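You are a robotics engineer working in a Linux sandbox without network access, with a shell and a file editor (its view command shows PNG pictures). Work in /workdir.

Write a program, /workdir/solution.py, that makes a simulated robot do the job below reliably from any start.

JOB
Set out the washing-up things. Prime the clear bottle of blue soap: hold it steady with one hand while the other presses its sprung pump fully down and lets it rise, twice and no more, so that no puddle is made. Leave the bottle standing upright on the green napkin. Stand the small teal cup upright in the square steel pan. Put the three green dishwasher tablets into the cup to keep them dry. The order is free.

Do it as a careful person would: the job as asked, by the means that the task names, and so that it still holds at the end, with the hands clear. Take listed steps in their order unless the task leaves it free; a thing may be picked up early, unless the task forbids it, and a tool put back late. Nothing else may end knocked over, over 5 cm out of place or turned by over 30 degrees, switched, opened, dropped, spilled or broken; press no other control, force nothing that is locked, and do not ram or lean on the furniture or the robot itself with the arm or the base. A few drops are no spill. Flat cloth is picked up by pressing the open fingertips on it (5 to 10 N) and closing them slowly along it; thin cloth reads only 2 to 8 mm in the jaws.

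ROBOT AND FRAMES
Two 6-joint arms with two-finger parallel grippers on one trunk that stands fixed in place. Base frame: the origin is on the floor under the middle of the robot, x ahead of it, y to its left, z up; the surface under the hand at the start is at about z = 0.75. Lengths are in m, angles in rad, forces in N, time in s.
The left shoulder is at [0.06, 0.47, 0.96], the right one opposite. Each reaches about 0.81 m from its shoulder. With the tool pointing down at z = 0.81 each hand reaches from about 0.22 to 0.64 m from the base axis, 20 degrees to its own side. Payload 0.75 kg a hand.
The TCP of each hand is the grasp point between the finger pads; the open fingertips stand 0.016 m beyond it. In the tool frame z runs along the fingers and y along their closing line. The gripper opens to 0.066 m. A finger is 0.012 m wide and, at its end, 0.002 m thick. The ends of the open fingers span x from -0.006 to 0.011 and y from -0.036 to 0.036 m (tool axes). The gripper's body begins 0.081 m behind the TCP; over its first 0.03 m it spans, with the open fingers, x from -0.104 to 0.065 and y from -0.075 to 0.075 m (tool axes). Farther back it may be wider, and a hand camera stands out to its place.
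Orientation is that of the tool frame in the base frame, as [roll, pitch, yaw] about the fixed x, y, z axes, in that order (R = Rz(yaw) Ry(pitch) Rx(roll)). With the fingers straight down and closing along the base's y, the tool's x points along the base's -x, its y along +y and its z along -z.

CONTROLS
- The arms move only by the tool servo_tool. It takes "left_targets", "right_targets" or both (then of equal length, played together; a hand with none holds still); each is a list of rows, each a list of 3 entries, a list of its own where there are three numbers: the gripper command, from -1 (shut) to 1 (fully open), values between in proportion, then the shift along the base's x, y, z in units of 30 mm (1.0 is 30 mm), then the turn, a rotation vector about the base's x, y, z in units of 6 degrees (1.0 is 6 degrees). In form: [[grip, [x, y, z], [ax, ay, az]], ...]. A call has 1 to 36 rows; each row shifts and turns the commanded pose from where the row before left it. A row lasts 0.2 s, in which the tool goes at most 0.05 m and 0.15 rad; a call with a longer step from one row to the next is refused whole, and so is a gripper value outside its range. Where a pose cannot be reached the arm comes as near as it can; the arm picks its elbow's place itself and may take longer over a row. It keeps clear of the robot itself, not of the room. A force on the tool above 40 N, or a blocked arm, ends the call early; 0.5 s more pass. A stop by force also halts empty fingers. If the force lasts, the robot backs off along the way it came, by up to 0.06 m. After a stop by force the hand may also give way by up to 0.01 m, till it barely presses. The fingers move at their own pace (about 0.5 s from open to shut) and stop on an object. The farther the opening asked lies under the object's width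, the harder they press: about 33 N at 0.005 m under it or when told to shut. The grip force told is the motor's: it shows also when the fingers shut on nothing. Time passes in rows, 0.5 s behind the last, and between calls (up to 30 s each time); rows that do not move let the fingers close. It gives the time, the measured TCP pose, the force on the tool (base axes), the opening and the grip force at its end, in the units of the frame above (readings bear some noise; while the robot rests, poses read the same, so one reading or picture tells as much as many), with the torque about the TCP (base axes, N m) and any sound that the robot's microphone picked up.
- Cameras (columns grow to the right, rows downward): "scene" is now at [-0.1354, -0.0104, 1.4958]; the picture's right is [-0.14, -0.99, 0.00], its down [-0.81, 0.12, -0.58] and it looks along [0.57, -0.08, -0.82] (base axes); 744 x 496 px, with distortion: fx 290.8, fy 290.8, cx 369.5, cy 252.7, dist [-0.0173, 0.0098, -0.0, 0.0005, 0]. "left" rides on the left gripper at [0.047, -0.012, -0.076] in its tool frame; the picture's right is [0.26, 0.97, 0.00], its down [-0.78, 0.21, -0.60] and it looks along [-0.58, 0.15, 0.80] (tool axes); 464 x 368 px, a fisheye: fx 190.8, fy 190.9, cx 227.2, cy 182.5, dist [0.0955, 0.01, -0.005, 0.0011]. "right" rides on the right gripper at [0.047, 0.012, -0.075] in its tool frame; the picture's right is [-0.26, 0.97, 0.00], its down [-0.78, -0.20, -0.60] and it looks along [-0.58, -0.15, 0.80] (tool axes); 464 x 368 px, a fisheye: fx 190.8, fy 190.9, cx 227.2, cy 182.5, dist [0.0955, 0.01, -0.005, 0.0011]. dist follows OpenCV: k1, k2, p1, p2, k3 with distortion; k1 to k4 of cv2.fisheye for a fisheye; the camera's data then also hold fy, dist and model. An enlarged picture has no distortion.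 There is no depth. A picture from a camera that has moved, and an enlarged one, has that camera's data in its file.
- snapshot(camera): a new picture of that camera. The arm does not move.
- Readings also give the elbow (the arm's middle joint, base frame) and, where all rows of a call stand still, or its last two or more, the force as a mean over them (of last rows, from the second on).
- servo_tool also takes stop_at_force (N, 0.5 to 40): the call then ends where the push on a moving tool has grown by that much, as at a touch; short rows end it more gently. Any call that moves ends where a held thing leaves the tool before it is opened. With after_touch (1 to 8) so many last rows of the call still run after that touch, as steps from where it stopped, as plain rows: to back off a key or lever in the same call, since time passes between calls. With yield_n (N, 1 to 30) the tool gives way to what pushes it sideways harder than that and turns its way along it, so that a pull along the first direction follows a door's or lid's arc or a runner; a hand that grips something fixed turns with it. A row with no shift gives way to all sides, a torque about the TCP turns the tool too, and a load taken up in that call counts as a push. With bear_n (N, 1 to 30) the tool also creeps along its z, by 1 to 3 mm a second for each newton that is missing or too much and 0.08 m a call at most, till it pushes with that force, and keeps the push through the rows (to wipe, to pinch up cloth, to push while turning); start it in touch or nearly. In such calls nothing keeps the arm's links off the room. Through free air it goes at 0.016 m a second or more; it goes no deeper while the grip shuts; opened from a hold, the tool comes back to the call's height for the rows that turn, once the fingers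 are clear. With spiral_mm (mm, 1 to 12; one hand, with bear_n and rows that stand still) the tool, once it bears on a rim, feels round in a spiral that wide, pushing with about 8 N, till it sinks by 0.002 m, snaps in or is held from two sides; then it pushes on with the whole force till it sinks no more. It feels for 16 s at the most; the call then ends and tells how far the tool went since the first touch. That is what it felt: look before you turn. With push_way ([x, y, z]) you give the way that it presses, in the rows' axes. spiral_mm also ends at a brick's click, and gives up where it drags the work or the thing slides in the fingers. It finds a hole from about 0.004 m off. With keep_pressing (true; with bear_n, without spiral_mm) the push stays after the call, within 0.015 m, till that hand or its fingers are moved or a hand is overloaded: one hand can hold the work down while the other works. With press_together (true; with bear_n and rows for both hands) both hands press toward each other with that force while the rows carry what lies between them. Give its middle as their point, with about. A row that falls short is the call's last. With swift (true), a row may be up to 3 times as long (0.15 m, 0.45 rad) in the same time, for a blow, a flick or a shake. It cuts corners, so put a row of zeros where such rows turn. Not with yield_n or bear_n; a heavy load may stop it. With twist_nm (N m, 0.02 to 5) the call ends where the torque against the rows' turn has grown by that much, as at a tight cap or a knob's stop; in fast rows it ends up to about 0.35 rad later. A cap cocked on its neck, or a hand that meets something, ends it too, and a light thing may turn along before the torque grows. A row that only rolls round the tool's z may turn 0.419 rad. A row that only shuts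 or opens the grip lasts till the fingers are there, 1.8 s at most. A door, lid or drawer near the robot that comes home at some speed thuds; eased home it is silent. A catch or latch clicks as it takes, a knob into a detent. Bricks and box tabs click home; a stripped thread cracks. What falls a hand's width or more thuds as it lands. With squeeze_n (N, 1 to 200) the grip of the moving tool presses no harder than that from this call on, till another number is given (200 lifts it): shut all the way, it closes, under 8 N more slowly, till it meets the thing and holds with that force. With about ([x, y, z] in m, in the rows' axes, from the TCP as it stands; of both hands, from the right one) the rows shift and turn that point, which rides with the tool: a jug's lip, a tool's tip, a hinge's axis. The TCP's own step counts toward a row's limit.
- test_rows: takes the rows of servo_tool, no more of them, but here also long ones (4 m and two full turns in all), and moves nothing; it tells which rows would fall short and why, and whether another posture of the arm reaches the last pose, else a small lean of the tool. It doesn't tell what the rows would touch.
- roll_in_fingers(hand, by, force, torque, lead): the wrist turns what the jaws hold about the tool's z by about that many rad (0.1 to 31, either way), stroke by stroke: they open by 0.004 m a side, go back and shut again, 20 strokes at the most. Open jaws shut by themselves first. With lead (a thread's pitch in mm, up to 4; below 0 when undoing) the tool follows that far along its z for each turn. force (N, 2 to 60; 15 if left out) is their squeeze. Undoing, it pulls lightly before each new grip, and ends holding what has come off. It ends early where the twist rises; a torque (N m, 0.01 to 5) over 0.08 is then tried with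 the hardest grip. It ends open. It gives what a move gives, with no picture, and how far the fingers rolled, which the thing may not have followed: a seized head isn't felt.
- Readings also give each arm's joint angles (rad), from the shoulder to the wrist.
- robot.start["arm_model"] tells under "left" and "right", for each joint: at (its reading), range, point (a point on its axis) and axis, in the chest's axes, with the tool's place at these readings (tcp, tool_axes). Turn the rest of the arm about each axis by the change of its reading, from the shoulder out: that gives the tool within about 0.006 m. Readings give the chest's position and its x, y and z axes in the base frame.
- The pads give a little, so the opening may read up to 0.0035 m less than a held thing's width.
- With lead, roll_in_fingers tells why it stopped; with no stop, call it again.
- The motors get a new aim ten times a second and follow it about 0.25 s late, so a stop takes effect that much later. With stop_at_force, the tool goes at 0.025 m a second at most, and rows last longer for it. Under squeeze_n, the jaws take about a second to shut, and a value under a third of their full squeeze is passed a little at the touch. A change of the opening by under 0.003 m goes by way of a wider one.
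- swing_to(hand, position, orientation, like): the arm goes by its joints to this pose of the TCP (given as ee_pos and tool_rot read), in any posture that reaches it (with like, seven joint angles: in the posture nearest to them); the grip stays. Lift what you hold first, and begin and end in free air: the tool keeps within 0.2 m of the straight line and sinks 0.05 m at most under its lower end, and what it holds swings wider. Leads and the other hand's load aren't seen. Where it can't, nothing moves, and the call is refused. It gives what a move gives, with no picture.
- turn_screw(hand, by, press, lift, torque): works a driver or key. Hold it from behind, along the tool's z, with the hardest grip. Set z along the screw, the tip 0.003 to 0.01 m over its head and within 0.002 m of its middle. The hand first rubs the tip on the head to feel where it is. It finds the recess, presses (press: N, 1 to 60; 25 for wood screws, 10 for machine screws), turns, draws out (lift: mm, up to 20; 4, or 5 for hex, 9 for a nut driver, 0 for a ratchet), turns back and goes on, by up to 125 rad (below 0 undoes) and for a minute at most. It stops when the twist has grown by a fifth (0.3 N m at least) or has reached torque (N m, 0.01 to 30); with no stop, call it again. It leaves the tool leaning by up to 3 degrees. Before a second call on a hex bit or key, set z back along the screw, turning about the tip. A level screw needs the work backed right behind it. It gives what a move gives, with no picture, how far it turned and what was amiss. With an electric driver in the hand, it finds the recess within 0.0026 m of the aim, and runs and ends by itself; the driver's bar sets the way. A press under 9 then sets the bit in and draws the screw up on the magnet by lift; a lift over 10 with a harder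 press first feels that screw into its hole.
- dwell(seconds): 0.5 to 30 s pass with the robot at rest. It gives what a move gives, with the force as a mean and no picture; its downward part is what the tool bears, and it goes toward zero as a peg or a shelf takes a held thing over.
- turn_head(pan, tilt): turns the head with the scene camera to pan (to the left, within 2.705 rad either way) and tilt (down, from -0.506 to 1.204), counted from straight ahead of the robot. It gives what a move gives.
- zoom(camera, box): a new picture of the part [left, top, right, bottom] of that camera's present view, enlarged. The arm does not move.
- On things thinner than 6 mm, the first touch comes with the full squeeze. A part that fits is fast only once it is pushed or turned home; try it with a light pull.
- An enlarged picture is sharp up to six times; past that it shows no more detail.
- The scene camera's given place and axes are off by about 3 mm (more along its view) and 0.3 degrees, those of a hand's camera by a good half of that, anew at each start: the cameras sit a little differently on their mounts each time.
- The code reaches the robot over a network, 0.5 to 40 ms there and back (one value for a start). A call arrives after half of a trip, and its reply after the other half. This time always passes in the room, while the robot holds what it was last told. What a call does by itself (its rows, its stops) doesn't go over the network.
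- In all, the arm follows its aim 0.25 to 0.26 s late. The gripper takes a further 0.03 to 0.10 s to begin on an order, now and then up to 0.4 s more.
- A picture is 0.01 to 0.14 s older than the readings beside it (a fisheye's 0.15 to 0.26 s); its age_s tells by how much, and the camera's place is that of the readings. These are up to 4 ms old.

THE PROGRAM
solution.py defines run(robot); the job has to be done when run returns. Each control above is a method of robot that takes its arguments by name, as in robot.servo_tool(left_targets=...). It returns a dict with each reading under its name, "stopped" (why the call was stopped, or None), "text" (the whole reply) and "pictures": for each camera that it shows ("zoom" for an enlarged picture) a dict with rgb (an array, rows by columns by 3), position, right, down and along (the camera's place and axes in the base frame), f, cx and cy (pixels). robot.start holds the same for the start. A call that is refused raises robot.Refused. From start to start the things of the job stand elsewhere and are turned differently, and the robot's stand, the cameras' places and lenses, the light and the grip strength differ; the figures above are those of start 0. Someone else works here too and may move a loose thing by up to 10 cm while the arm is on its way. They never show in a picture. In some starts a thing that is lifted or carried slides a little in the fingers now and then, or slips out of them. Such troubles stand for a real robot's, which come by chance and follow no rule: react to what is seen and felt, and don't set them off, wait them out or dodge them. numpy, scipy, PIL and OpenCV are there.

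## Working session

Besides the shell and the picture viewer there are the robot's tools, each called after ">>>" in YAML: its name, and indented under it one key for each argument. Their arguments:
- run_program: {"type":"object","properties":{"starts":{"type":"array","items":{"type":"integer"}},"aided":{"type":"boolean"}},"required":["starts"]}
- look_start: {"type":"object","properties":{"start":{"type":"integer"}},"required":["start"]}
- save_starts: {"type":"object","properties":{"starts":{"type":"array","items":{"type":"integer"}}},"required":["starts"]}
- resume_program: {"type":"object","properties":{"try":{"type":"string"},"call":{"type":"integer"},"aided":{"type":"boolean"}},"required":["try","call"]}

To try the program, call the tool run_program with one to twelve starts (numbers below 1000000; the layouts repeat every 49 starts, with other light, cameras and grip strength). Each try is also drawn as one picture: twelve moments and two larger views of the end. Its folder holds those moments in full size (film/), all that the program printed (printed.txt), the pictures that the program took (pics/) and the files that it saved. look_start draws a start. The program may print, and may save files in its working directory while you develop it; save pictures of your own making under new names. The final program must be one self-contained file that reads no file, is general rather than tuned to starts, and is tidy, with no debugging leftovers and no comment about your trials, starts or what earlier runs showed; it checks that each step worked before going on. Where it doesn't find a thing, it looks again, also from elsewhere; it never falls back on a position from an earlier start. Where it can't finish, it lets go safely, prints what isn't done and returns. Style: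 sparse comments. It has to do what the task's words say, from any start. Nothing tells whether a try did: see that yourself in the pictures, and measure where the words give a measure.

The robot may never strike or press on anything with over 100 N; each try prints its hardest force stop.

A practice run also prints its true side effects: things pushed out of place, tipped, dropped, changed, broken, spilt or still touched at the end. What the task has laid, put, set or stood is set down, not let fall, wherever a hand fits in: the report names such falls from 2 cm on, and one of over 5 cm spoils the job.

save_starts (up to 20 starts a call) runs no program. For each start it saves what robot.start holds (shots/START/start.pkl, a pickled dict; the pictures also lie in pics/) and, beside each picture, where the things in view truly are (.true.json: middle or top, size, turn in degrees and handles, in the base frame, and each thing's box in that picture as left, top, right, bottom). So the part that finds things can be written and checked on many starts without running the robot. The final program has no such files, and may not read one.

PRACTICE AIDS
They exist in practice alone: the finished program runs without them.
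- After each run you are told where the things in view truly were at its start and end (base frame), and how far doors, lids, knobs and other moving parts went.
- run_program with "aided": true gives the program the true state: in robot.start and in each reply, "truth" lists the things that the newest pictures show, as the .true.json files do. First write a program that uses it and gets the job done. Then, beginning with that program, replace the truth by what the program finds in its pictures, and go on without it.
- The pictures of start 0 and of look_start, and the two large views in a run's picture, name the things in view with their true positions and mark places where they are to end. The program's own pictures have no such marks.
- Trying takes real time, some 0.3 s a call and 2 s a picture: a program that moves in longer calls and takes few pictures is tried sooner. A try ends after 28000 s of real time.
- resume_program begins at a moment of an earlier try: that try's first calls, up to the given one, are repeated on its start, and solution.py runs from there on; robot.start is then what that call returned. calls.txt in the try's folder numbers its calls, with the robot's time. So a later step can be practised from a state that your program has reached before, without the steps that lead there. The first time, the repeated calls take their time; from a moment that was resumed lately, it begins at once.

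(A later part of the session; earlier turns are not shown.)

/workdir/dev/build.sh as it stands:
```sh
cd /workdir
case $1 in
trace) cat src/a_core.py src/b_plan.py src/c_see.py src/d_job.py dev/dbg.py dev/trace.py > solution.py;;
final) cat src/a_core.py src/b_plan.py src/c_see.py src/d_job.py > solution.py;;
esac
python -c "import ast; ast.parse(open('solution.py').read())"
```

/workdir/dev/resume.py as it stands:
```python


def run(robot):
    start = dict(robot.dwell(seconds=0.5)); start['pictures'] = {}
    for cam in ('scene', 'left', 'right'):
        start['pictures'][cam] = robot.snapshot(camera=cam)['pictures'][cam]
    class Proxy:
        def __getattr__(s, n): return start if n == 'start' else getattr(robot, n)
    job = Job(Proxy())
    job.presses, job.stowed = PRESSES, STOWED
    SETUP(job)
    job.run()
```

>>> run_program:
  starts: [3110,3111,3112,3113,3114,3115,3116,3117,3118,3119,3120,3121]
  aided: true

```text
start 3110: the program ran to its end; ended at 38 s after 38 calls; force stops 0; side effects: none; picture: runs/075_start3110/film.png
truly, at the start (base frame, m): hand soap bottle middle [0.393, -0.034, 0.828], turned 93.0 degrees; hand soap pump middle [0.397, -0.034, 0.928], slid to -0.0 (shut 0.0, open 0.013); green napkin middle [0.52, -0.26, 0.75], its own corners [[0.647, -0.091, 0.75], [0.35, -0.133, 0.75], [0.392, -0.429, 0.75], [0.689, -0.388, 0.75]], 100% lying open; brush cup middle [0.4, 0.25, 0.788], turned 180.0 degrees; cakepan top [0.55, 0.14, 0.754], turned -180.0 degrees; dishwasher tablet middle [0.37, 0.14, 0.758], turned -102.0 degrees; dishwasher tablet middle [0.292, 0.032, 0.758], turned -121.0 degrees; dishwasher tablet middle [0.409, 0.065, 0.758], turned -57.0 degrees; bunch of keys middle [0.4,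 -0.28, 0.754], turned -150.0 degrees; cake pan middle [0.55, 0.14, 0.772], turned -180.0 degrees
truly, at the end (base frame, m): hand soap bottle middle [0.514, -0.257, 0.829], turned 88.0 degrees; hand soap pump middle [0.518, -0.257, 0.929], slid to -0.0 (shut 0.0, open 0.013); green napkin middle [0.52, -0.26, 0.75], its own corners [[0.647, -0.091, 0.75], [0.35, -0.133, 0.75], [0.392, -0.429, 0.75], [0.689, -0.388, 0.75]], 100% lying open; brush cup middle [0.4, 0.25, 0.788], turned 180.0 degrees; cakepan top [0.55, 0.14, 0.754], turned -180.0 degrees; dishwasher tablet middle [0.37, 0.14, 0.758], turned -102.0 degrees; dishwasher tablet middle [0.292, 0.032, 0.758], turned -121.0 degrees; dishwasher tablet middle [0.409, 0.065, 0.758], turned -57.0 degrees; bunch of keys middle [0.4, -0.28, 0.754], turned -150.0 degrees
truly, parts that move: hand soap pump slides from 0 (shut) to 13 (open) mm: -0 at the start, -0 to 0.3 on the way, -0 at the end
SINK from 8.2 to 0.4 in 4 foot 752 tilt 1 right [ 517. -257.]
Done.

start 3111: the program ran to its end; ended at 48 s after 43 calls; force stops 0; side effects: none; picture: runs/075_start3111/film.png
truly, at the start (base frame, m): hand soap bottle middle [0.478, 0.032, 0.828], turned 87.0 degrees; hand soap pump middle [0.482, 0.032, 0.928], slid to -0.0 (shut 0.0, open 0.013); green napkin middle [0.57, -0.21, 0.75], its own corners [[0.697, -0.041, 0.75], [0.4, -0.083, 0.75], [0.442, -0.38, 0.75], [0.739, -0.338, 0.75]], 100% lying open; brush cup middle [0.45, 0.3, 0.788], turned 180.0 degrees; cakepan top [0.6, 0.19, 0.754], turned 180.0 degrees; dishwasher tablet middle [0.335, 0.196, 0.758], turned 83.0 degrees; dishwasher tablet middle [0.297, 0.024, 0.758], turned 116.0 degrees; dishwasher tablet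 middle [0.35, 0.095, 0.758], turned -42.0 degrees; bunch of keys middle [0.45, -0.23, 0.754], turned -150.0 degrees
truly, at the end (base frame, m): hand soap bottle middle [0.565, -0.208, 0.829], turned 51.0 degrees; hand soap pump middle [0.568, -0.21, 0.929], slid to -0.0 (shut 0.0, open 0.013); green napkin middle [0.57, -0.21, 0.75], its own corners [[0.697, -0.041, 0.75], [0.401, -0.083, 0.75], [0.442, -0.379, 0.75], [0.739, -0.338, 0.75]], 100% lying open; brush cup middle [0.45, 0.3, 0.788], turned 180.0 degrees; cakepan top [0.6, 0.19, 0.754], turned 180.0 degrees; dishwasher tablet middle [0.335, 0.196, 0.758], turned 83.0 degrees; dishwasher tablet middle [0.297, 0.024, 0.758], turned 116.0 degrees; dishwasher tablet middle [0.35, 0.095, 0.758], turned -42.0 degrees; bunch of keys middle [0.45, -0.23, 0.754], turned -150.0 degrees
truly, parts that move: hand soap pump slides from 0 (shut) to 13 (open) mm: -0 at the start, -0 to 0.1 on the way, -0 at the end
Done.

start 3112: the program ran to its end; ended at 39 s after 42 calls; force stops 0; side effects: none; picture: runs/075_start3112/film.png
truly, at the start (base frame, m): hand soap bottle middle [0.431, 0.033, 0.828], turned -92.0 degrees; hand soap pump middle [0.427, 0.033, 0.928], slid to -0.0 (shut 0.0, open 0.013); green napkin middle [0.52, -0.21, 0.75], its own corners [[0.647, -0.041, 0.75], [0.35, -0.083, 0.75], [0.392, -0.379, 0.75], [0.689, -0.338, 0.75]], 100% lying open; brush cup middle [0.4, 0.3, 0.788], turned 180.0 degrees; cakepan top [0.55, 0.19, 0.754], turned -180.0 degrees; dishwasher tablet middle [0.33, 0.093, 0.758], turned -27.0 degrees; dishwasher tablet middle [0.26, 0.143, 0.758], turned -127.0 degrees; dishwasher tablet middle [0.345, 0.166, 0.758], turned 82.0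 degrees; cake pan middle [0.55, 0.19, 0.772], turned -180.0 degrees
truly, at the end (base frame, m): hand soap bottle middle [0.52, -0.209, 0.829], turned -111.0 degrees; hand soap pump middle [0.516, -0.207, 0.929], slid to -0.0 (shut 0.0, open 0.013); green napkin middle [0.52, -0.211, 0.75], its own corners [[0.647, -0.041, 0.75], [0.351, -0.083, 0.75], [0.392, -0.379, 0.75], [0.689, -0.338, 0.75]], 100% lying open; brush cup middle [0.4, 0.3, 0.788], turned 180.0 degrees; cakepan top [0.55, 0.19, 0.754], turned -180.0 degrees; dishwasher tablet middle [0.33, 0.093, 0.758], turned -27.0 degrees; dishwasher tablet middle [0.26, 0.143, 0.758], turned -127.0 degrees; dishwasher tablet middle [0.345, 0.166, 0.758], turned 82.0 degrees; bunch of keys middle [0.4, -0.23, 0.754], turned -150.0 degrees
truly, parts that move: hand soap pump slides from 0 (shut) to 13 (open) mm: -0 at the start, -0 to 0.1 on the way, -0 at the end
SINK from 9.8 to -1.3 in 5 foot 754 tilt 1 right [ 519. -208.]
Done.

start 3113: the program ran to its end; ended at 83 s after 64 calls; force stops 0; side effects: none; picture: runs/075_start3113/film.png
truly, at the start (base frame, m): hand soap bottle middle [0.385, -0.003, 0.828], turned 60.0 degrees; hand soap pump middle [0.388, -0.005, 0.928], slid to -0.0 (shut 0.0, open 0.013); green napkin middle [0.57, -0.26, 0.75], its own corners [[0.697, -0.091, 0.75], [0.4, -0.133, 0.75], [0.442, -0.43, 0.75], [0.739, -0.388, 0.75]], 100% lying open; brush cup middle [0.45, 0.25, 0.788], turned 180.0 degrees; cakepan top [0.6, 0.14, 0.754], turned 180.0 degrees; dishwasher tablet middle [0.464, 0.133, 0.758], turned 122.0 degrees; dishwasher tablet middle [0.415, 0.086, 0.758], turned -87.0 degrees; dishwasher tablet middle [0.544, 0.007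, 0.758], turned -87.0 degrees; bunch of keys middle [0.45, -0.28, 0.754], turned -150.0 degrees; cake pan middle [0.6, 0.14, 0.772], turned 180.0 degrees
truly, at the end (base frame, m): hand soap bottle middle [0.613, -0.266, 0.829], turned -37.0 degrees; hand soap pump middle [0.611, -0.27, 0.929], slid to -0.0 (shut 0.0, open 0.013); green napkin middle [0.569, -0.26, 0.75], its own corners [[0.697, -0.091, 0.75], [0.4, -0.133, 0.75], [0.442, -0.429, 0.75], [0.738, -0.388, 0.75]], 100% lying open; brush cup middle [0.45, 0.25, 0.788], turned 180.0 degrees; cakepan top [0.6, 0.14, 0.754], turned 180.0 degrees; dishwasher tablet middle [0.464, 0.133, 0.758], turned 122.0 degrees; dishwasher tablet middle [0.415, 0.086, 0.758], turned -87.0 degrees; dishwasher tablet middle [0.544, 0.007, 0.758], turned -87.0 degrees; bunch of keys middle [0.45, -0.28, 0.754], turned -150.0 degrees
truly, parts that move: hand soap pump slides from 0 (shut) to 13 (open) mm: -0 at the start, -0 to 0.2 on the way, -0 at the end
STOP call 27 stopped in row 13 (right hand): the held thing left the tool; the comm
Looking again: the right arm was stopped: stopped in row 13 (right hand): the held thing left the tool; the commanded pose is now the measured one.
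Done.

start 3114: the program ran to its end; ended at 44 s after 48 calls; force stops 0; side effects: none; picture: runs/075_start3114/film.png
truly, at the start (base frame, m): hand soap bottle middle [0.527, 0.064, 0.828], turned 173.0 degrees; hand soap pump middle [0.528, 0.068, 0.928], slid to -0.0 (shut 0.0, open 0.013); green napkin middle [0.52, -0.16, 0.75], its own corners [[0.647, 0.009, 0.75], [0.35, -0.033, 0.75], [0.392, -0.33, 0.75], [0.689, -0.288, 0.75]], 100% lying open; brush cup middle [0.4, 0.35, 0.788], turned 180.0 degrees; cakepan top [0.55, 0.24, 0.754], turned 180.0 degrees; dishwasher tablet middle [0.415, 0.232, 0.758], turned -28.0 degrees; dishwasher tablet middle [0.267, 0.114, 0.758], turned 49.0 degrees; dishwasher tablet middle [0.346, 0.109, 0.758], turned -130.0 degrees; bunch of keys middle [0.4, -0.18, 0.754], turned -150.0 degrees
truly, at the end (base frame, m): hand soap bottle middle [0.529, -0.156, 0.829], turned -168.0 degrees; hand soap pump middle [0.528, -0.153, 0.929], slid to -0.0 (shut 0.0, open 0.013); green napkin middle [0.52, -0.16, 0.75], its own corners [[0.646, 0.01, 0.75], [0.351, -0.033, 0.75], [0.393, -0.329, 0.75], [0.689, -0.287, 0.75]], 100% lying open; brush cup middle [0.4, 0.35, 0.788], turned 180.0 degrees; cakepan top [0.55, 0.24, 0.754], turned 180.0 degrees; dishwasher tablet middle [0.415, 0.232, 0.758], turned -28.0 degrees; dishwasher tablet middle [0.267, 0.114, 0.758], turned 49.0 degrees; dishwasher tablet middle [0.346, 0.109, 0.758], turned -130.0 degrees; bunch of keys middle [0.4, -0.18, 0.754], turned -150.0 degrees
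truly, parts that move: hand soap pump slides from 0 (shut) to 13 (open) mm: -0 at the start, -0 to 0.2 on the way, -0 at the end
SINK from 9.2 to 0.2 in 5 foot 759 tilt 2 right [ 522. -157.]
Done.

start 3115: the program ran to its end; ended at 36 s after 38 calls; force stops 0; side effects: none; picture: runs/075_start3115/film.png
truly, at the start (base frame, m): hand soap bottle middle [0.484, 0.02, 0.828], turned 165.0 degrees; hand soap pump middle [0.485, 0.024, 0.928], slid to -0.0 (shut 0.0, open 0.013); green napkin middle [0.57, -0.21, 0.75], its own corners [[0.697, -0.041, 0.75], [0.4, -0.083, 0.75], [0.442, -0.379, 0.75], [0.739, -0.338, 0.75]], 100% lying open; brush cup middle [0.45, 0.3, 0.788], turned 180.0 degrees; cakepan top [0.6, 0.19, 0.754], turned -180.0 degrees; dishwasher tablet middle [0.394, 0.18, 0.758], turned -166.0 degrees; dishwasher tablet middle [0.299, 0.062, 0.758], turned 90.0 degrees; dishwasher tablet middle [0.401, 0.049, 0.758], turned 56.0 degrees; bunch of keys middle [0.45, -0.23, 0.754], turned -150.0 degrees
truly, at the end (base frame, m): hand soap bottle middle [0.567, -0.204, 0.829], turned 175.0 degrees; hand soap pump middle [0.568, -0.2, 0.929], slid to -0.0 (shut 0.0, open 0.013); green napkin middle [0.569, -0.21, 0.75], its own corners [[0.696, -0.041, 0.75], [0.4, -0.083, 0.75], [0.442, -0.38, 0.75], [0.739, -0.337, 0.75]], 100% lying open; brush cup middle [0.45, 0.3, 0.788], turned 180.0 degrees; cakepan top [0.6, 0.19, 0.754], turned -180.0 degrees; dishwasher tablet middle [0.394, 0.18, 0.758], turned -166.0 degrees; dishwasher tablet middle [0.299, 0.062, 0.758], turned 90.0 degrees; dishwasher tablet middle [0.401, 0.049, 0.758], turned 56.0 degrees; bunch of keys middle [0.45, -0.23, 0.754], turned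 -150.0 degrees
truly, parts that move: hand soap pump slides from 0 (shut) to 13 (open) mm: -0 at the start, -0 to -0 on the way, -0 at the end
SINK from 3.9 to -0.0 in 2 foot 758 tilt 1 right [ 569. -208.]
Done.

start 3116: the program ran to its end; ended at 36 s after 38 calls; force stops 0; side effects: none; picture: runs/075_start3116/film.png
truly, at the start (base frame, m): hand soap bottle middle [0.428, -0.035, 0.828], turned -47.0 degrees; hand soap pump middle [0.425, -0.038, 0.928], slid to -0.0 (shut 0.0, open 0.013); green napkin middle [0.52, -0.26, 0.75], its own corners [[0.647, -0.091, 0.75], [0.35, -0.133, 0.75], [0.392, -0.429, 0.75], [0.689, -0.388, 0.75]], 100% lying open; brush cup middle [0.4, 0.25, 0.788], turned 180.0 degrees; cakepan top [0.55, 0.14, 0.754], turned -180.0 degrees; dishwasher tablet middle [0.281, 0.107, 0.758], turned -91.0 degrees; dishwasher tablet middle [0.298, -0.024, 0.758], turned -160.0 degrees; dishwasher tablet middle [0.402, 0.055, 0.758], turned 61.0 degrees; bunch of keys middle [0.4, -0.28, 0.754], turned -150.0 degrees; cake pan middle [0.55, 0.14, 0.772], turned -180.0 degrees
truly, at the end (base frame, m): hand soap bottle middle [0.53, -0.268, 0.829], turned -52.0 degrees; hand soap pump middle [0.527, -0.271, 0.929], slid to -0.0 (shut 0.0, open 0.013); green napkin middle [0.52, -0.26, 0.75], its own corners [[0.647, -0.091, 0.75], [0.35, -0.133, 0.75], [0.392, -0.429, 0.75], [0.689, -0.388, 0.75]], 100% lying open; brush cup middle [0.4, 0.25, 0.788], turned 180.0 degrees; cakepan top [0.55, 0.14, 0.754], turned -180.0 degrees; dishwasher tablet middle [0.281, 0.107, 0.758], turned -91.0 degrees; dishwasher tablet middle [0.298, -0.024, 0.758], turned -160.0 degrees; dishwasher tablet middle [0.402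, 0.055, 0.758], turned 61.0 degrees; bunch of keys middle [0.4, -0.28, 0.754], turned -150.0 degrees
truly, parts that move: hand soap pump slides from 0 (shut) to 13 (open) mm: -0 at the start, -0 to 1 on the way, -0 at the end
SINK from 9.3 to -1.5 in 5 foot 752 tilt 2 right [ 528. -267.]
Done.

start 3117: the program ran to its end; ended at 79 s after 80 calls; force stops 0; side effects: none; picture: runs/075_start3117/film.png
truly, at the start (base frame, m): hand soap bottle middle [0.574, 0.014, 0.828], turned -120.0 degrees; hand soap pump middle [0.571, 0.016, 0.928], slid to -0.0 (shut 0.0, open 0.013); green napkin middle [0.57, -0.21, 0.75], its own corners [[0.697, -0.041, 0.75], [0.4, -0.083, 0.75], [0.442, -0.38, 0.75], [0.739, -0.338, 0.75]], 100% lying open; brush cup middle [0.45, 0.3, 0.788], turned 180.0 degrees; cakepan top [0.6, 0.19, 0.754], turned 180.0 degrees; dishwasher tablet middle [0.362, 0.18, 0.758], turned 125.0 degrees; dishwasher tablet middle [0.27, 0.126, 0.758], turned 85.0 degrees; dishwasher tablet middle [0.406, 0.073, 0.758], turned -119.0 degrees
truly, at the end (base frame, m): hand soap bottle middle [0.567, -0.219, 0.829], turned -90.0 degrees; hand soap pump middle [0.563, -0.219, 0.929], slid to -0.0 (shut 0.0, open 0.013); green napkin middle [0.57, -0.21, 0.75], its own corners [[0.697, -0.041, 0.75], [0.4, -0.083, 0.75], [0.442, -0.379, 0.75], [0.739, -0.338, 0.75]], 100% lying open; brush cup middle [0.45, 0.3, 0.788], turned 180.0 degrees; cakepan top [0.6, 0.19, 0.754], turned 180.0 degrees; dishwasher tablet middle [0.362, 0.18, 0.758], turned 125.0 degrees; dishwasher tablet middle [0.27, 0.126, 0.758], turned 85.0 degrees; dishwasher tablet middle [0.406, 0.073, 0.758], turned -119.0 degrees; bunch of keys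 middle [0.45, -0.23, 0.754], turned -150.0 degrees
truly, parts that move: hand soap pump slides from 0 (shut) to 13 (open) mm: -0 at the start, -0 to 0.4 on the way, -0 at the end
SINK from 14.1 to -1.1 in 7 foot 751 tilt 2 left [331. -56.]
SINK from 4.9 to 0.9 in 2 foot 756 tilt 1 right [ 568. -216.]
Done.

start 3118: the program ran to its end; ended at 36 s after 39 calls; force stops 0; side effects: none; picture: runs/075_start3118/film.png
truly, at the start (base frame, m): hand soap bottle middle [0.469, -0.045, 0.828], turned -98.0 degrees; hand soap pump middle [0.465, -0.045, 0.928], slid to -0.0 (shut 0.0, open 0.013); green napkin middle [0.57, -0.26, 0.75], its own corners [[0.697, -0.091, 0.75], [0.4, -0.133, 0.75], [0.442, -0.43, 0.75], [0.739, -0.388, 0.75]], 100% lying open; brush cup middle [0.45, 0.25, 0.788], turned 180.0 degrees; cakepan top [0.6, 0.14, 0.754], turned 180.0 degrees; dishwasher tablet middle [0.409, 0.135, 0.758], turned -169.0 degrees; dishwasher tablet middle [0.321, 0.049, 0.758], turned 51.0 degrees; dishwasher tablet middle [0.339, 0.102, 0.758], turned -18.0 degrees; bunch of keys middle [0.45, -0.28, 0.754], turned -150.0 degrees
truly, at the end (base frame, m): hand soap bottle middle [0.574, -0.26, 0.829], turned -111.0 degrees; hand soap pump middle [0.57, -0.259, 0.929], slid to -0.0 (shut 0.0, open 0.013); green napkin middle [0.569, -0.26, 0.75], its own corners [[0.697, -0.091, 0.75], [0.4, -0.133, 0.75], [0.442, -0.43, 0.75], [0.739, -0.388, 0.75]], 100% lying open; brush cup middle [0.45, 0.25, 0.788], turned 180.0 degrees; cakepan top [0.6, 0.14, 0.754], turned 180.0 degrees; dishwasher tablet middle [0.409, 0.135, 0.758], turned -169.0 degrees; dishwasher tablet middle [0.321, 0.049, 0.758], turned 51.0 degrees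; dishwasher tablet middle [0.339, 0.102, 0.758], turned -18.0 degrees; bunch of keys middle [0.45, -0.28, 0.754], turned -150.0 degrees
truly, parts that move: hand soap pump slides from 0 (shut) to 13 (open) mm: -0 at the start, -0 to 0.4 on the way, -0 at the end
SINK from 10.8 to 0.1 in 5 foot 753 tilt 1 right [ 572. -261.]
Done.

start 3119: the program ran to its end; ended at 108 s after 115 calls; force stops 1, the hardest at 40 N; side effects: none; picture: runs/075_start3119/film.png
truly, at the start (base frame, m): hand soap bottle middle [0.553, 0.022, 0.828], turned -65.0 degrees; hand soap pump middle [0.549, 0.02, 0.928], slid to -0.0 (shut 0.0, open 0.013); green napkin middle [0.52, -0.21, 0.75], its own corners [[0.647, -0.041, 0.75], [0.35, -0.083, 0.75], [0.392, -0.379, 0.75], [0.689, -0.338, 0.75]], 100% lying open; brush cup middle [0.4, 0.3, 0.788], turned 180.0 degrees; cakepan top [0.55, 0.19, 0.754], turned -180.0 degrees; dishwasher tablet middle [0.365, 0.179, 0.758], turned -96.0 degrees; dishwasher tablet middle [0.256, 0.115, 0.758], turned -26.0 degrees; dishwasher tablet middle [0.365, 0.058, 0.758], turned -86.0 degrees; cake pan middle [0.55, 0.19, 0.772], turned -180.0 degrees
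truly, at the end (base frame, m): hand soap bottle middle [0.543, -0.207, 0.829], turned -110.0 degrees; hand soap pump middle [0.539, -0.206, 0.929], slid to -0.0 (shut 0.0, open 0.013); green napkin middle [0.52, -0.21, 0.75], its own corners [[0.647, -0.041, 0.75], [0.35, -0.083, 0.75], [0.392, -0.379, 0.75], [0.689, -0.338, 0.75]], 100% lying open; brush cup middle [0.4, 0.3, 0.788], turned 180.0 degrees; cakepan top [0.55, 0.19, 0.754], turned -180.0 degrees; dishwasher tablet middle [0.365, 0.179, 0.758], turned -96.0 degrees; dishwasher tablet middle [0.256, 0.115, 0.758], turned -26.0 degrees; dishwasher tablet middle [0.365, 0.058, 0.758], turned -86.0 degrees; bunch of keys middle [0.4, -0.23, 0.754], turned -150.0 degrees
truly, parts that move: hand soap pump slides from 0 (shut) to 13 (open) mm: -0 at the start, -0 to 1.5 on the way, -0 at the end
SINK from 9.6 to 9.1 in 7 foot 750 tilt 2 right [556.  23.]
STOP call 61 stopped in row 2 (right hand): the force on the tool passed its limit 
SINK from 1.1 to 3.3 in 3 foot 759 tilt 1 right [562.  15.]
Looking again: the right arm was stopped: stopped in row 2 (right hand): the force on the tool passed its limit at 40 N (the readings are from after the stop); the commanded pose is now the measured one.
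SINK from 10.9 to 0.0 in 5 foot 765 tilt 3 right [ 537. -205.]
Done.

start 3120: the program ran to its end; ended at 43 s after 42 calls; force stops 0; side effects: none; picture: runs/075_start3120/film.png
truly, at the start (base frame, m): hand soap bottle middle [0.541, -0.036, 0.828], turned 12.0 degrees; hand soap pump middle [0.542, -0.04, 0.928], slid to -0.0 (shut 0.0, open 0.013); green napkin middle [0.62, -0.26, 0.75], its own corners [[0.747, -0.091, 0.75], [0.45, -0.133, 0.75], [0.492, -0.43, 0.75], [0.789, -0.388, 0.75]], 100% lying open; brush cup middle [0.5, 0.25, 0.788], turned 180.0 degrees; cakepan top [0.65, 0.14, 0.754], turned 180.0 degrees; dishwasher tablet middle [0.389, 0.075, 0.758], turned 105.0 degrees; dishwasher tablet middle [0.317, 0.034, 0.758], turned 152.0 degrees; dishwasher tablet middle [0.446, 0.008, 0.758], turned -177.0 degrees
truly, at the end (base frame, m): hand soap bottle middle [0.626, -0.27, 0.829], turned -11.0 degrees; hand soap pump middle [0.626, -0.274, 0.929], slid to -0.0 (shut 0.0, open 0.013); green napkin middle [0.619, -0.26, 0.75], its own corners [[0.747, -0.091, 0.75], [0.45, -0.133, 0.75], [0.492, -0.43, 0.75], [0.789, -0.388, 0.75]], 100% lying open; brush cup middle [0.5, 0.25, 0.788], turned 180.0 degrees; cakepan top [0.65, 0.14, 0.754], turned 180.0 degrees; dishwasher tablet middle [0.389, 0.075, 0.758], turned 105.0 degrees; dishwasher tablet middle [0.317, 0.034, 0.758], turned 152.0 degrees; dishwasher tablet middle [0.446, 0.008, 0.758], turned -177.0 degrees; bunch of keys middle [0.5, -0.28, 0.754], turned -150.0 degrees
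truly, parts that move: hand soap pump slides from 0 (shut) to 13 (open) mm: -0 at the start, -0 to 0.1 on the way, -0 at the end
SINK from 8.0 to 0.3 in 6 foot 752 tilt 2 right [ 624. -268.]
Done.

start 3121: the program ran to its end; ended at 37 s after 40 calls; force stops 0; side effects: none; picture: runs/075_start3121/film.png
truly, at the start (base frame, m): hand soap bottle middle [0.449, -0.016, 0.828], turned 92.0 degrees; hand soap pump middle [0.453, -0.016, 0.928], slid to -0.0 (shut 0.0, open 0.013); green napkin middle [0.57, -0.26, 0.75], its own corners [[0.697, -0.091, 0.75], [0.4, -0.133, 0.75], [0.442, -0.43, 0.75], [0.739, -0.388, 0.75]], 100% lying open; brush cup middle [0.45, 0.25, 0.788], turned 180.0 degrees; cakepan top [0.6, 0.14, 0.754], turned 180.0 degrees; dishwasher tablet middle [0.395, 0.062, 0.758], turned 132.0 degrees; dishwasher tablet middle [0.326, 0.102, 0.758], turned 129.0 degrees; dishwasher tablet middle [0.363, -0.006, 0.758], turned -116.0 degrees; bunch of keys middle [0.45, -0.28, 0.754], turned -150.0 degrees
truly, at the end (base frame, m): hand soap bottle middle [0.569, -0.257, 0.829], turned 68.0 degrees; hand soap pump middle [0.572, -0.259, 0.929], slid to -0.0 (shut 0.0, open 0.013); green napkin middle [0.569, -0.26, 0.75], its own corners [[0.697, -0.091, 0.75], [0.4, -0.133, 0.75], [0.442, -0.43, 0.75], [0.739, -0.388, 0.75]], 100% lying open; brush cup middle [0.45, 0.25, 0.788], turned 180.0 degrees; cakepan top [0.6, 0.14, 0.754], turned 180.0 degrees; dishwasher tablet middle [0.395, 0.062, 0.758], turned 132.0 degrees; dishwasher tablet middle [0.326, 0.102, 0.758], turned 129.0 degrees; dishwasher tablet middle [0.363, -0.006, 0.758], turned -116.0 degrees; bunch of keys middle [0.45, -0.28, 0.754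], turned -150.0 degrees
truly, parts that move: hand soap pump slides from 0 (shut) to 13 (open) mm: -0 at the start, -0 to 0.7 on the way, -0 at the end
SINK from 10.2 to -0.3 in 5 foot 754 tilt 2 right [ 567. -259.]
Done.
```

```bash
cd /workdir; for s in 3111 3113 3119; do echo == $s; grep -E "CARRY|SLIDE|press|jaws|STOP|Looking|SINK|HIGHF|HOVER" runs/075_start$s/trace.txt | cut -c1-200; done
```

```text
== 3111
CARRY t=5 call 6 the bottle right lift 0.025 to [ 570.  -209.3] turn -36
 r jaws[0.06] c7 p [ 281.7 -399.1 1094.5] w 60.0 g 0.0 F [9.9 4.8 6.9] | 
 r jaws[0.0] c22 p [495.2  24.7 923. ] w 36.6 g 23.9 F [-0.8 -2.2  5.4] | pump 0.1
  HOVER off [ 0.9 -0.1 -2.5] stretch 0.533 dt 1.8
  SLIDE -4.0 c26 z 943.6 w 36.6 | 
  HOVER off [-1.5 -1.4  3.8] stretch 0.496 dt 3.4
  SLIDE -3.9 c29 z 949.8 w 36.6 | 
  HOVER off [ 0.7 -0.6 -3.9] stretch 0.484 dt 2.7
  SLIDE nan c31 z 942.2 w 35.8 | 
  SLIDE nan c32 z 942.2 w 35.8 | bot 566 -210 766 t3
 r press[2.0, 2.6] c34 p [ 586.  -225.2  925.4] w 35.8 g 21.6 F [-5.1 -3.7  4.5] | bot 568 -210 750 t3
 r jaws[0.06] c35 p [ 586.1 -225.1  925.4] w 59.8 g 0.1 F [-5.4 -5.2 -0.4] | bot 565 -208 750 t0
 r jaws[0.0] c38 p [ 586.5 -222.6  974.1] w 0.0 g 19.2 F [ 6.5  6.9 -5.5] | 
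== 3113
CARRY t=15 call 8 the bottle right lift 0.025 to [ 577.2 -265.2] turn -9
 r jaws[0.06] c9 p [ 283.3 -398.9 1095.5] w 60.0 g 0.0 F [11.   4.6  7.8] | 
 r jaws[0.0] c22 p [387.6   2.  932.5] w 37.6 g 30.4 F [-1.5 -3.4  4.1] | bot 387 -1 750 t1; pump 0.2
  HOVER off [-0.3 -2.9 -3. ] stretch 0.553 dt 3.2
  SLIDE -2.7 c26 z 954.8 w 37.6 | bot 385 -6 773 t0
STOP call 27 stopped in row 13 (right hand): the held thing left the tool; the comm
Looking again: the right arm was stopped: stopped in row 13 (right hand): the held thing left the tool; the commanded pose is now the measured one.
 r jaws[0.06] c28 p [ 468.8 -110.7  975. ] w 59.9 g 0.0 F [ -8.5 -12.4  -2.1] | bot 445 -95 750 t0
CARRY t=42 call 33 the bottle right lift 0.025 to [ 577.3 -265.4] turn -40
 r jaws[0.06] c34 p [ 282.9 -399.2 1095.1] w 59.9 g 0.1 F [8.8 4.1 3.9] | 
 r jaws[0.0] c47 p [444.5 -92.  924.2] w 37.8 g 30.9 F [ 9.6  4.6 11.1] | bot 445 -94 750 t1; pump 0.2
  HOVER off [-1.5  1.  -0.3] stretch 0.535 dt 2.2
  SLIDE nan c50 z 949.7 w 39.7 | 
  HOVER off [ 1.5 -2.1 -0.3] stretch 0.517 dt 4.3
  SLIDE nan c52 z 949.7 w 39.5 | bot 532 -168 763 t14
  HOVER off [-1.   0.4  3.1] stretch 0.519 dt 3.6
  SLIDE nan c54 z 953.1 w 39.5 | 
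  SLIDE nan c55 z 953.1 w 39.5 | bot 599 -256 767 t15
 r press[2.0, 2.6] c57 p [ 572.6 -257.6  934.1] w 39.5 g 31.0 F [-0.7 -0.3  3.9] | bot 598 -255 747 t14; pump 0.1
 r jaws[0.06] c58 p [ 572.6 -257.6  934.1] w 60.4 g 0.2 F [4.2 1.  1.6] | bot 599 -262 749 t9; nap 569 -260 1.00
 r jaws[0.0] c60 p [ 577.3 -256.5  980.4] w 0.0 g 22.2 F [15.1  2.9 -1. ] | 
== 3119
CARRY t=3 call 5 the bottle right lift 0.025 to [ 520.4 -210.3] turn -44
 r jaws[0.06] c6 p [ 283.4 -399.8 1094.4] w 60.0 g 0.0 F [ 7.   1.1 -0.9] | 
 r jaws[0.0] c19 p [560.6   8.6 917.7] w 36.4 g 31.7 F [-0.7  1.8  4.8] | bot 553 23 750 t0; pump 0.1
  HOVER off [ 0.6 -0.9  2.8] stretch 0.536 dt 3.2
  SLIDE 12.4 c23 z 947.1 w 36.6 | 
  SLIDE 12.0 c24 z 947.1 w 36.6 | 
SINK from 9.6 to 9.1 in 7 foot 750 tilt 2 right [556.  23.]
 r jaws[0.06] c33 p [560.7  11.3 945.6] w 59.6 g 0.0 F [1.2 0.5 5.4] | bot 558 21 750 t0
 r jaws[0.0] c35 p [564.9   8.2 965.9] w 0.0 g 16.7 F [ 1.9  0.5 -7.5] | 
CARRY t=36 call 40 the bottle right lift 0.025 to [ 520.4 -210.3] turn -45
 r jaws[0.06] c41 p [ 283.3 -398.7 1094.7] w 60.4 g 0.1 F [10.8  4.7  3.8] | 
 r jaws[0.0] c58 p [567.4   5.  920.3] w 36.2 g 31.7 F [-3.8 -2.1  4.3] | bot 559 20 750 t0; pump 0.7
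STOP call 61 stopped in row 2 (right hand): the force on the tool passed its limit 
  SLIDE -3.1 c63 z 928.9 w 36.2 | bot 560 14 756 t1
SINK from 1.1 to 3.3 in 3 foot 759 tilt 1 right [562.  15.]
 r jaws[0.06] c67 p [571.2   3.  935.6] w 60.2 g 0.0 F [ 8.3  8.7 -6.9] | bot 560 14 750 t0
 r jaws[0.0] c70 p [569.9   0.2 968.4] w 0.0 g 22.6 F [3.4 3.6 2.8] | 
Looking again: the right arm was stopped: stopped in row 2 (right hand): the force on the tool passed its limit at 40 N (the readings are from after the stop); the commanded pose is now the measured o
CARRY t=69 call 75 the bottle right lift 0.025 to [ 520.4 -210.3] turn -45
 r jaws[0.06] c76 p [ 282.7 -398.9 1094.3] w 60.2 g 0.1 F [ 5.   4.2 -1.7] | 
 r jaws[0.0] c91 p [568.1  -0.  918.1] w 36.2 g 31.7 F [-2.8 -0.9  5.1] | pump 0.2
  HOVER off [-0.4 -0.2 -0.1] stretch 0.534 dt 2.0
  SLIDE -5.7 c94 z 943.1 w 36.2 | 
  HOVER off [-2.8 -1.9 -0.5] stretch 0.478 dt 3.2
  SLIDE -4.7 c97 z 942.6 w 34.8 | 
  HOVER off [-0.4  0.1  2.1] stretch 0.446 dt 3.2
  SLIDE -5.4 c100 z 945.1 w 34.8 | 
  SLIDE -5.3 c101 z 945.1 w 34.8 | bot 538 -206 789 t3
SINK from 10.9 to 0.0 in 5 foot 765 tilt 3 right [ 537. -205.]
 r jaws[0.06] c108 p [ 533.9 -224.9  921.2] w 59.8 g 0.1 F [0.5 2.1 3.4] | bot 543 -207 750 t0
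 r jaws[0.0] c110 p [ 540.1 -227.1  971.8] w 0.0 g 21.5 F [ 2.2  1.4 -8.7] | 
```

```bash
cd /workdir; for s in $(seq 3110 3121); do echo -n "$s: "; grep -E "SLIDE" runs/075_start$s/trace.txt | awk '{printf "%s ", $2}'; grep SINK runs/075_start$s/trace.txt | awk '{printf "| foot %s ", $9}'; echo; done
```

```text
3110: -3.4 -4.4 -5.8 -5.5 | foot 752 
3111: -4.0 -3.9 nan nan 
3112: -5.2 -5.1 -6.0 -6.0 | foot 754 
3113: -2.7 nan nan nan nan 
3114: -3.2 -2.8 -3.1 -3.2 | foot 759 
3115: -2.8 -3.2 -2.9 -2.4 | foot 758 
3116: -4.2 -4.1 -4.1 -4.2 | foot 752 
3117: -6.0 -5.9 -5.6 -5.8 -2.8 -2.6 -2.2 -2.1 | foot 751 | foot 756 
3118: -4.3 -4.7 -4.6 -4.4 | foot 753 
3119: 12.4 12.0 -3.1 -5.7 -4.7 -5.4 -5.3 | foot 750 | foot 759 | foot 765 
3120: -2.4 -3.0 -3.4 -2.8 | foot 752 
3121: -2.8 -3.3 -3.5 -2.8 | foot 754 
```

```bash
cd /workdir; grep -B6 -A1 "SLIDE nan" runs/075_start3111/trace.txt | cut -c1-150 | head -24; grep -B4 "SLIDE nan" runs/075_start3113/trace.txt | cut -c1-150 | head -12; ls runs/075_start3111 | head -40; cat dev/dbg.py
```

```text
  SLIDE -3.9 c29 z 949.8 w 36.6 | 
 r go c30 off [ 0.7 -0.6 -3.9] w 35.8 | bot 566 -209 766 t3
  HOVER off [ 0.7 -0.6 -3.9] stretch 0.484 dt 2.7
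  d009 see bot jump [-4.5  2.4  4.4] lean/yaw [-1.5  2.   0. ] RETRY11 q 0.36
  d010 see bot jump [-3.6  4.9 -4.8] lean/yaw [ 7.7 18.7 -0. ] RETRY11 q 0.29
  d011 see bot jump [-22.2   7.7   5.9] lean/yaw [ -6.9 -15.1  -0. ] RETRY11 q 0.19
  SLIDE nan c31 z 942.2 w 35.8 | 
  d012 see bot jump [-5.4  2.4  3.8] lean/yaw [-1.3  3.8  0. ] RETRY11 q 0.45
  d013 see bot jump [-5.3  5.8 -4.4] lean/yaw [ 8.3 17.9 -0. ] RETRY11 q 0.28
  d014 see bot jump [-25.1   4.8   4.9] lean/yaw [ -6.3 -14.4  -0. ] RETRY11 q 0.18
  SLIDE nan c32 z 942.2 w 35.8 | bot 566 -210 766 t3
 r press[2.0, 2.6] c34 p [ 586.  -225.2  925.4] w 35.8 g 21.6 F [-5.1 -3.7  4.5] | bot 568 -210 750 t3
  HOVER off [-1.5  1.  -0.3] stretch 0.535 dt 2.2
  d013 see bot jump [ 5.9  5.6 -0.2] lean/yaw [ 3.9 -1.2 -0. ] RETRY11 q 0.30
  d014 see bot jump [ 3.5 12.6 -1.9] lean/yaw [-14.5  -6.1  -0. ] RETRY11 q 0.21
  d015 see bot jump [6.8 0.9 2.6] lean/yaw [15.5  3.4  0. ] RETRY11 q 0.31
  SLIDE nan c50 z 949.7 w 39.7 | 
--
  HOVER off [ 1.5 -2.1 -0.3] stretch 0.517 dt 4.3
  d016 see bot jump [ 7.8  4.9 -2.9] lean/yaw [ 0.9 -1.9  0. ] RETRY11 q 0.21
  d017 see bot jump [ 7.9 11.  -2.2] lean/yaw [-17.1  -0.1  -0. ] RETRY11 q 0.26
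  d018 see bot jump [ 7.6 -0.7 -1.7] lean/yaw [18.8 -1.7  0. ] RETRY11 q 0.28
  SLIDE nan c52 z 949.7 w 39.5 | bot 532 -168 763 t14
--
calls.txt
d002_bot.jpg
d003_bot.jpg
d004_bot.jpg
d005_bot.jpg
d006_bot.jpg
d007_bot.jpg
d008_bot.jpg
d009_bot.jpg
d010_bot.jpg
d011_bot.jpg
d012_bot.jpg
d013_bot.jpg
d014_bot.jpg
film
film.png
pics
printed.txt
s001.pkl
s015.pkl
solution.py
trace.txt


# ---- dev only
import pickle as _pk
np.set_printoptions(precision=1, suppress=True, linewidth=200)
_N = [0]
def shot(view, parts, name):
    im = np.ascontiguousarray(view.rgb[:, :, ::-1]).astype(np.uint8)
    for part in parts:
        hull = cv2.convexHull(view.project(part.points).astype(np.float32))[:, 0]
        cv2.polylines(im, [np.round(hull * 16).astype(np.int32)], True, (0, 0, 255) if part.feature else (0, 255, 255), 1, cv2.LINE_AA, 4)
    _N[0] += 1
    cv2.imwrite(f'd{_N[0]:03d}_{name}.jpg', im)
def truth(rig, name):
    return [t for t in rig.now.get('truth', []) if t['name'] == name]
def mm(v): return np.round(np.asarray(v) * 1000, 1)
```

```bash
cd /workdir; python - <<'EOF'
import cv2, numpy as np
fs=['runs/075_start3111/d008_bot.jpg','runs/075_start3111/d012_bot.jpg','runs/075_start3113/d013_bot.jpg','runs/075_start3113/d016_bot.jpg']
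ims=[cv2.resize(cv2.imread(f),(480,420)) for f in fs]
cv2.imwrite('dev/v.png',np.vstack([np.hstack(ims[:2]),np.hstack(ims[2:])]))
EOF
```

```text
(no output)
```

View /workdir/dev/v.png

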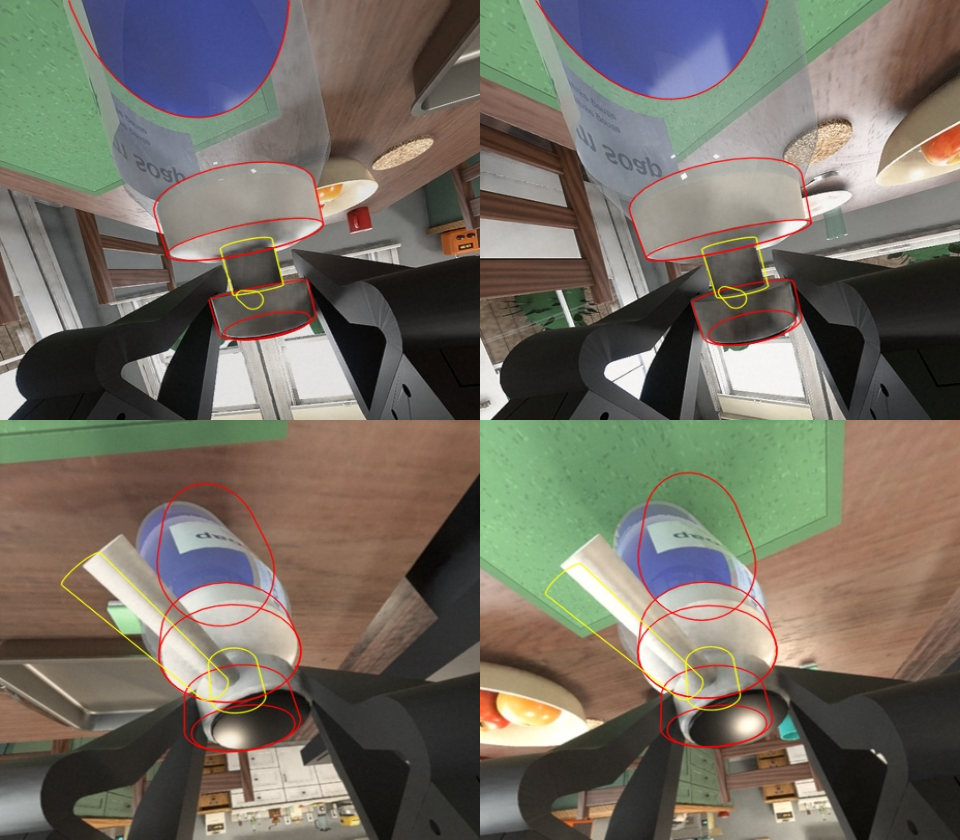

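```bash
cd /workdir; sh dev/build.sh trace; cat dev/resume.py >> solution.py; cat >> solution.py <<'EOF'
PRESSES, STOWED = 0, 0
def SETUP(job):
    for k in (job.tablet_step, job.cup_step): job.tries_left[k] = 0
EOF
```

```text
(no output)
```

>>> resume_program:
  try: "051_start2069"
  call: 2
  aided: true

```text
start 2069: the program ran to its end; ended at 171 s after 160 calls; force stops 0; side effects: none; picture: runs/076_start2069/film.png
truly, at the start (base frame, m): hand soap bottle middle [0.585, 0.024, 0.828], turned 84.0 degrees; hand soap pump middle [0.589, 0.024, 0.928], slid to -0.0 (shut 0.0, open 0.013); green napkin middle [0.52, -0.21, 0.75], its own corners [[0.647, -0.041, 0.75], [0.35, -0.083, 0.75], [0.392, -0.379, 0.75], [0.689, -0.338, 0.75]], 100% lying open; brush cup middle [0.4, 0.3, 0.788], turned 180.0 degrees; cakepan top [0.55, 0.19, 0.754], turned -180.0 degrees; dishwasher tablet middle [0.311, 0.179, 0.758], turned -110.0 degrees; dishwasher tablet middle [0.326, 0.015, 0.758], turned 101.0 degrees; dishwasher tablet middle [0.418, 0.061, 0.758], turned -72.0 degrees; cake pan middle [0.55, 0.19, 0.772], turned -180.0 degrees
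truly, at the end (base frame, m): hand soap bottle middle [0.512, -0.205, 0.829], turned 10.0 degrees; hand soap pump middle [0.513, -0.209, 0.929], slid to -0.0 (shut 0.0, open 0.013); green napkin middle [0.52, -0.21, 0.75], its own corners [[0.647, -0.041, 0.75], [0.35, -0.083, 0.75], [0.392, -0.379, 0.75], [0.689, -0.338, 0.75]], 100% lying open; brush cup middle [0.4, 0.3, 0.788], turned 180.0 degrees; cakepan top [0.55, 0.19, 0.754], turned -180.0 degrees; dishwasher tablet middle [0.311, 0.179, 0.758], turned -110.0 degrees; dishwasher tablet middle [0.326, 0.015, 0.758], turned 101.0 degrees; dishwasher tablet middle [0.418, 0.061, 0.758], turned -72.0 degrees; bunch of keys middle [0.4, -0.23, 0.754], turned -150.0 degrees
truly, parts that move: hand soap pump slides from 0 (shut) to 13 (open) mm: -0 at the start, -0 to 13 on the way, -0 at the end
Not done: 0 of 3 tablets are in the cup; the cup does not stand in the pan.
```

```bash
cd /workdir; grep -E "CARRY|PRIME|SURVEY|SLIDE|press|jaws|STOP|Looking|HIGHF|pump depth" runs/076_start2069/trace.txt | cut -c1-190
```

```text
SURVEY s001 {'bot': '586 27 354', 'cup': '404 304 -0', 'pan': '552 193 -0', 'nap': '522 -207 8'} ['312 182 72 h16', '328 18 100 h16', '420 64 108 h16'] [([401.0, -235.0], 41)] gap 33.9
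CARRY t=4 call 3 the bottle left lift 0.025 to [420.8 -28.3] turn -76
 l jaws[0.06] c4 p [ 281.6  399.3 1094.7] w 59.8 g 0.0 F [ 4.7 -3.3  0.6] | 
 l jaws[0.0] c16 p [586.8  25.3 928.6] w 37.1 g 30.0 F [ 2.1 -3.4  6.1] | bot 585 25 750 t0; pump 0.2
  SLIDE -2.8 c19 z 948.7 w 37.1 | 
  SLIDE 19.7 c23 z 956.0 w 38.4 | pump 6.8
  SLIDE 19.3 c24 z 956.0 w 38.4 | pump 7.0
 l jaws[0.06] c29 p [504.5  -4.3 940.8] w 60.5 g 0.1 F [-2.7  2.6  3.5] | bot 498 -16 750 t0
 l jaws[0.0] c32 p [500.5  -5.1 972.6] w 0.0 g 20.6 F [ 9.3 -8.8 -4.7] | 
SURVEY s009 {'bot': '499 -13 312', 'cup': '403 304 -0', 'pan': '552 193 -0', 'nap': '522 -207 8'} ['312 182 72 h16', '328 18 100 h16', '420 64 108 h16'] [([401.0, -235.0], 41)] gap 5.9
CARRY t=45 call 36 the bottle left lift 0.025 to [420.8 -28.3] turn -34
 l jaws[0.06] c37 p [ 282.4  398.9 1094.6] w 60.2 g 0.0 F [ 7.7 -2.7  4.2] | 
 l jaws[0.0] c49 p [498.2 -16.9 931.5] w 37.7 g 30.5 F [ 4.7 -3.6  7.4] | bot 497 -18 750 t1; pump 0.2
  SLIDE -3.8 c53 z 959.6 w 37.7 | 
  SLIDE -3.4 c55 z 956.0 w 37.7 | 
  SLIDE -3.8 c57 z 957.8 w 37.7 | bot 414 -29 774 t2
  SLIDE -4.8 c58 z 957.8 w 37.7 | bot 413 -29 774 t2
 l jaws[0.06] c67 p [418.7 -33.9 934.9] w 59.8 g 0.0 F [ 3.3 -3.5  4.4] | bot 417 -30 750 t0
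 l jaws[0.0] c69 p [421.4 -34.9 986.1] w 0.0 g 20.9 F [ 9.4 -9.7 -1.9] | 
SURVEY s018 {'bot': '418 -27 276', 'cup': '403 304 -0', 'pan': '552 193 -0', 'nap': '522 -207 8'} ['312 182 72 h16', '420 64 108 h16', '328 18 100 h16'] [([401.0, -235.0], 41)] gap 3.9
PRIME t=86 call 73 
 l jaws[0.0] c74 p [ 282.3  398.2 1095. ] w 0.0 g 20.8 F [ 6.8 -3.6  3.1] | 
 r jaws[0.06] c75 p [ 280.2 -399.7 1096.3] w 59.8 g 0.0 F [2.9 0.1 0.6] | 
 r press[10] c86 p [423.3 -53.1 918.2] w 59.8 g 0.1 F [ 0.4  0.3 13.7] | 
  pump depth -1.7 tips [-4.3 -1.1 19.4] Fh [ 0.4  0.3 13.7] 
 l press[17] c98 p [412.7 -29.7 954.9] w 0.0 g 21.2 F [-0.1 -2.2 20.9] | bot 418 -31 750 t1; pump 13.0
  pump depth 12.2 tips [-0.9  0.4 19.2] Fh [-0.6 -1.2 14.9] 
  pump depth -1.7 tips [-3.8 -0.8 19.3] Fh [-1.  -0.5 14.7] 
 l press[17] c106 p [413.  -26.3 954.7] w 0.0 g 20.6 F [ 2.2 -1.9 20.3] | 
  pump depth 12.0 tips [-1.   0.6 19.3] Fh [-0.5 -1.7 14.8] 
  pump depth -1.7 tips [-3.5 -0.2 19.5] Fh [-1.  -1.2 14. ] 
SURVEY s026 {'bot': '419 -27 275', 'cup': '404 304 -0', 'pan': '552 193 -0', 'nap': '522 -207 8'} ['312 182 72 h16', '420 64 108 h16', '328 18 100 h16'] [([401.0, -235.0], 41)] gap 3.6
CARRY t=138 call 123 the bottle right lift 0.025 to [ 521.5 -206.9] turn 5
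 r jaws[0.06] c124 p [ 282.4 -398.2 1093.9] w 59.8 g 0.1 F [8.5 2.8 2.1] | 
 r jaws[0.0] c136 p [420.1 -26.  930. ] w 37.7 g 29.9 F [6.5 5.4 9.6] | bot 419 -29 750 t0; pump 0.1
  SLIDE -4.1 c139 z 951.2 w 37.7 | 
  SLIDE -4.1 c141 z 959.6 w 37.7 | 
  SLIDE -3.9 c144 z 955.2 w 37.7 | 
  SLIDE -4.0 c145 z 955.2 w 37.7 | 
 r jaws[0.06] c149 p [ 519.2 -204.6  933.9] w 59.5 g 0.0 F [2.4 0.4 2.2] | bot 512 -205 750 t0
 r jaws[0.0] c151 p [ 527.7 -209.   984.1] w 0.0 g 22.2 F [ 0.7  1.1 -7.5] | 
SURVEY s035 {'bot': '513 -202 281', 'cup': '404 304 -0', 'pan': '552 193 -0', 'nap': '522 -207 8'} ['312 182 72 h16', '328 18 100 h16', '420 64 108 h16'] [([402.3, -235.3], 41)] gap -181.4
```

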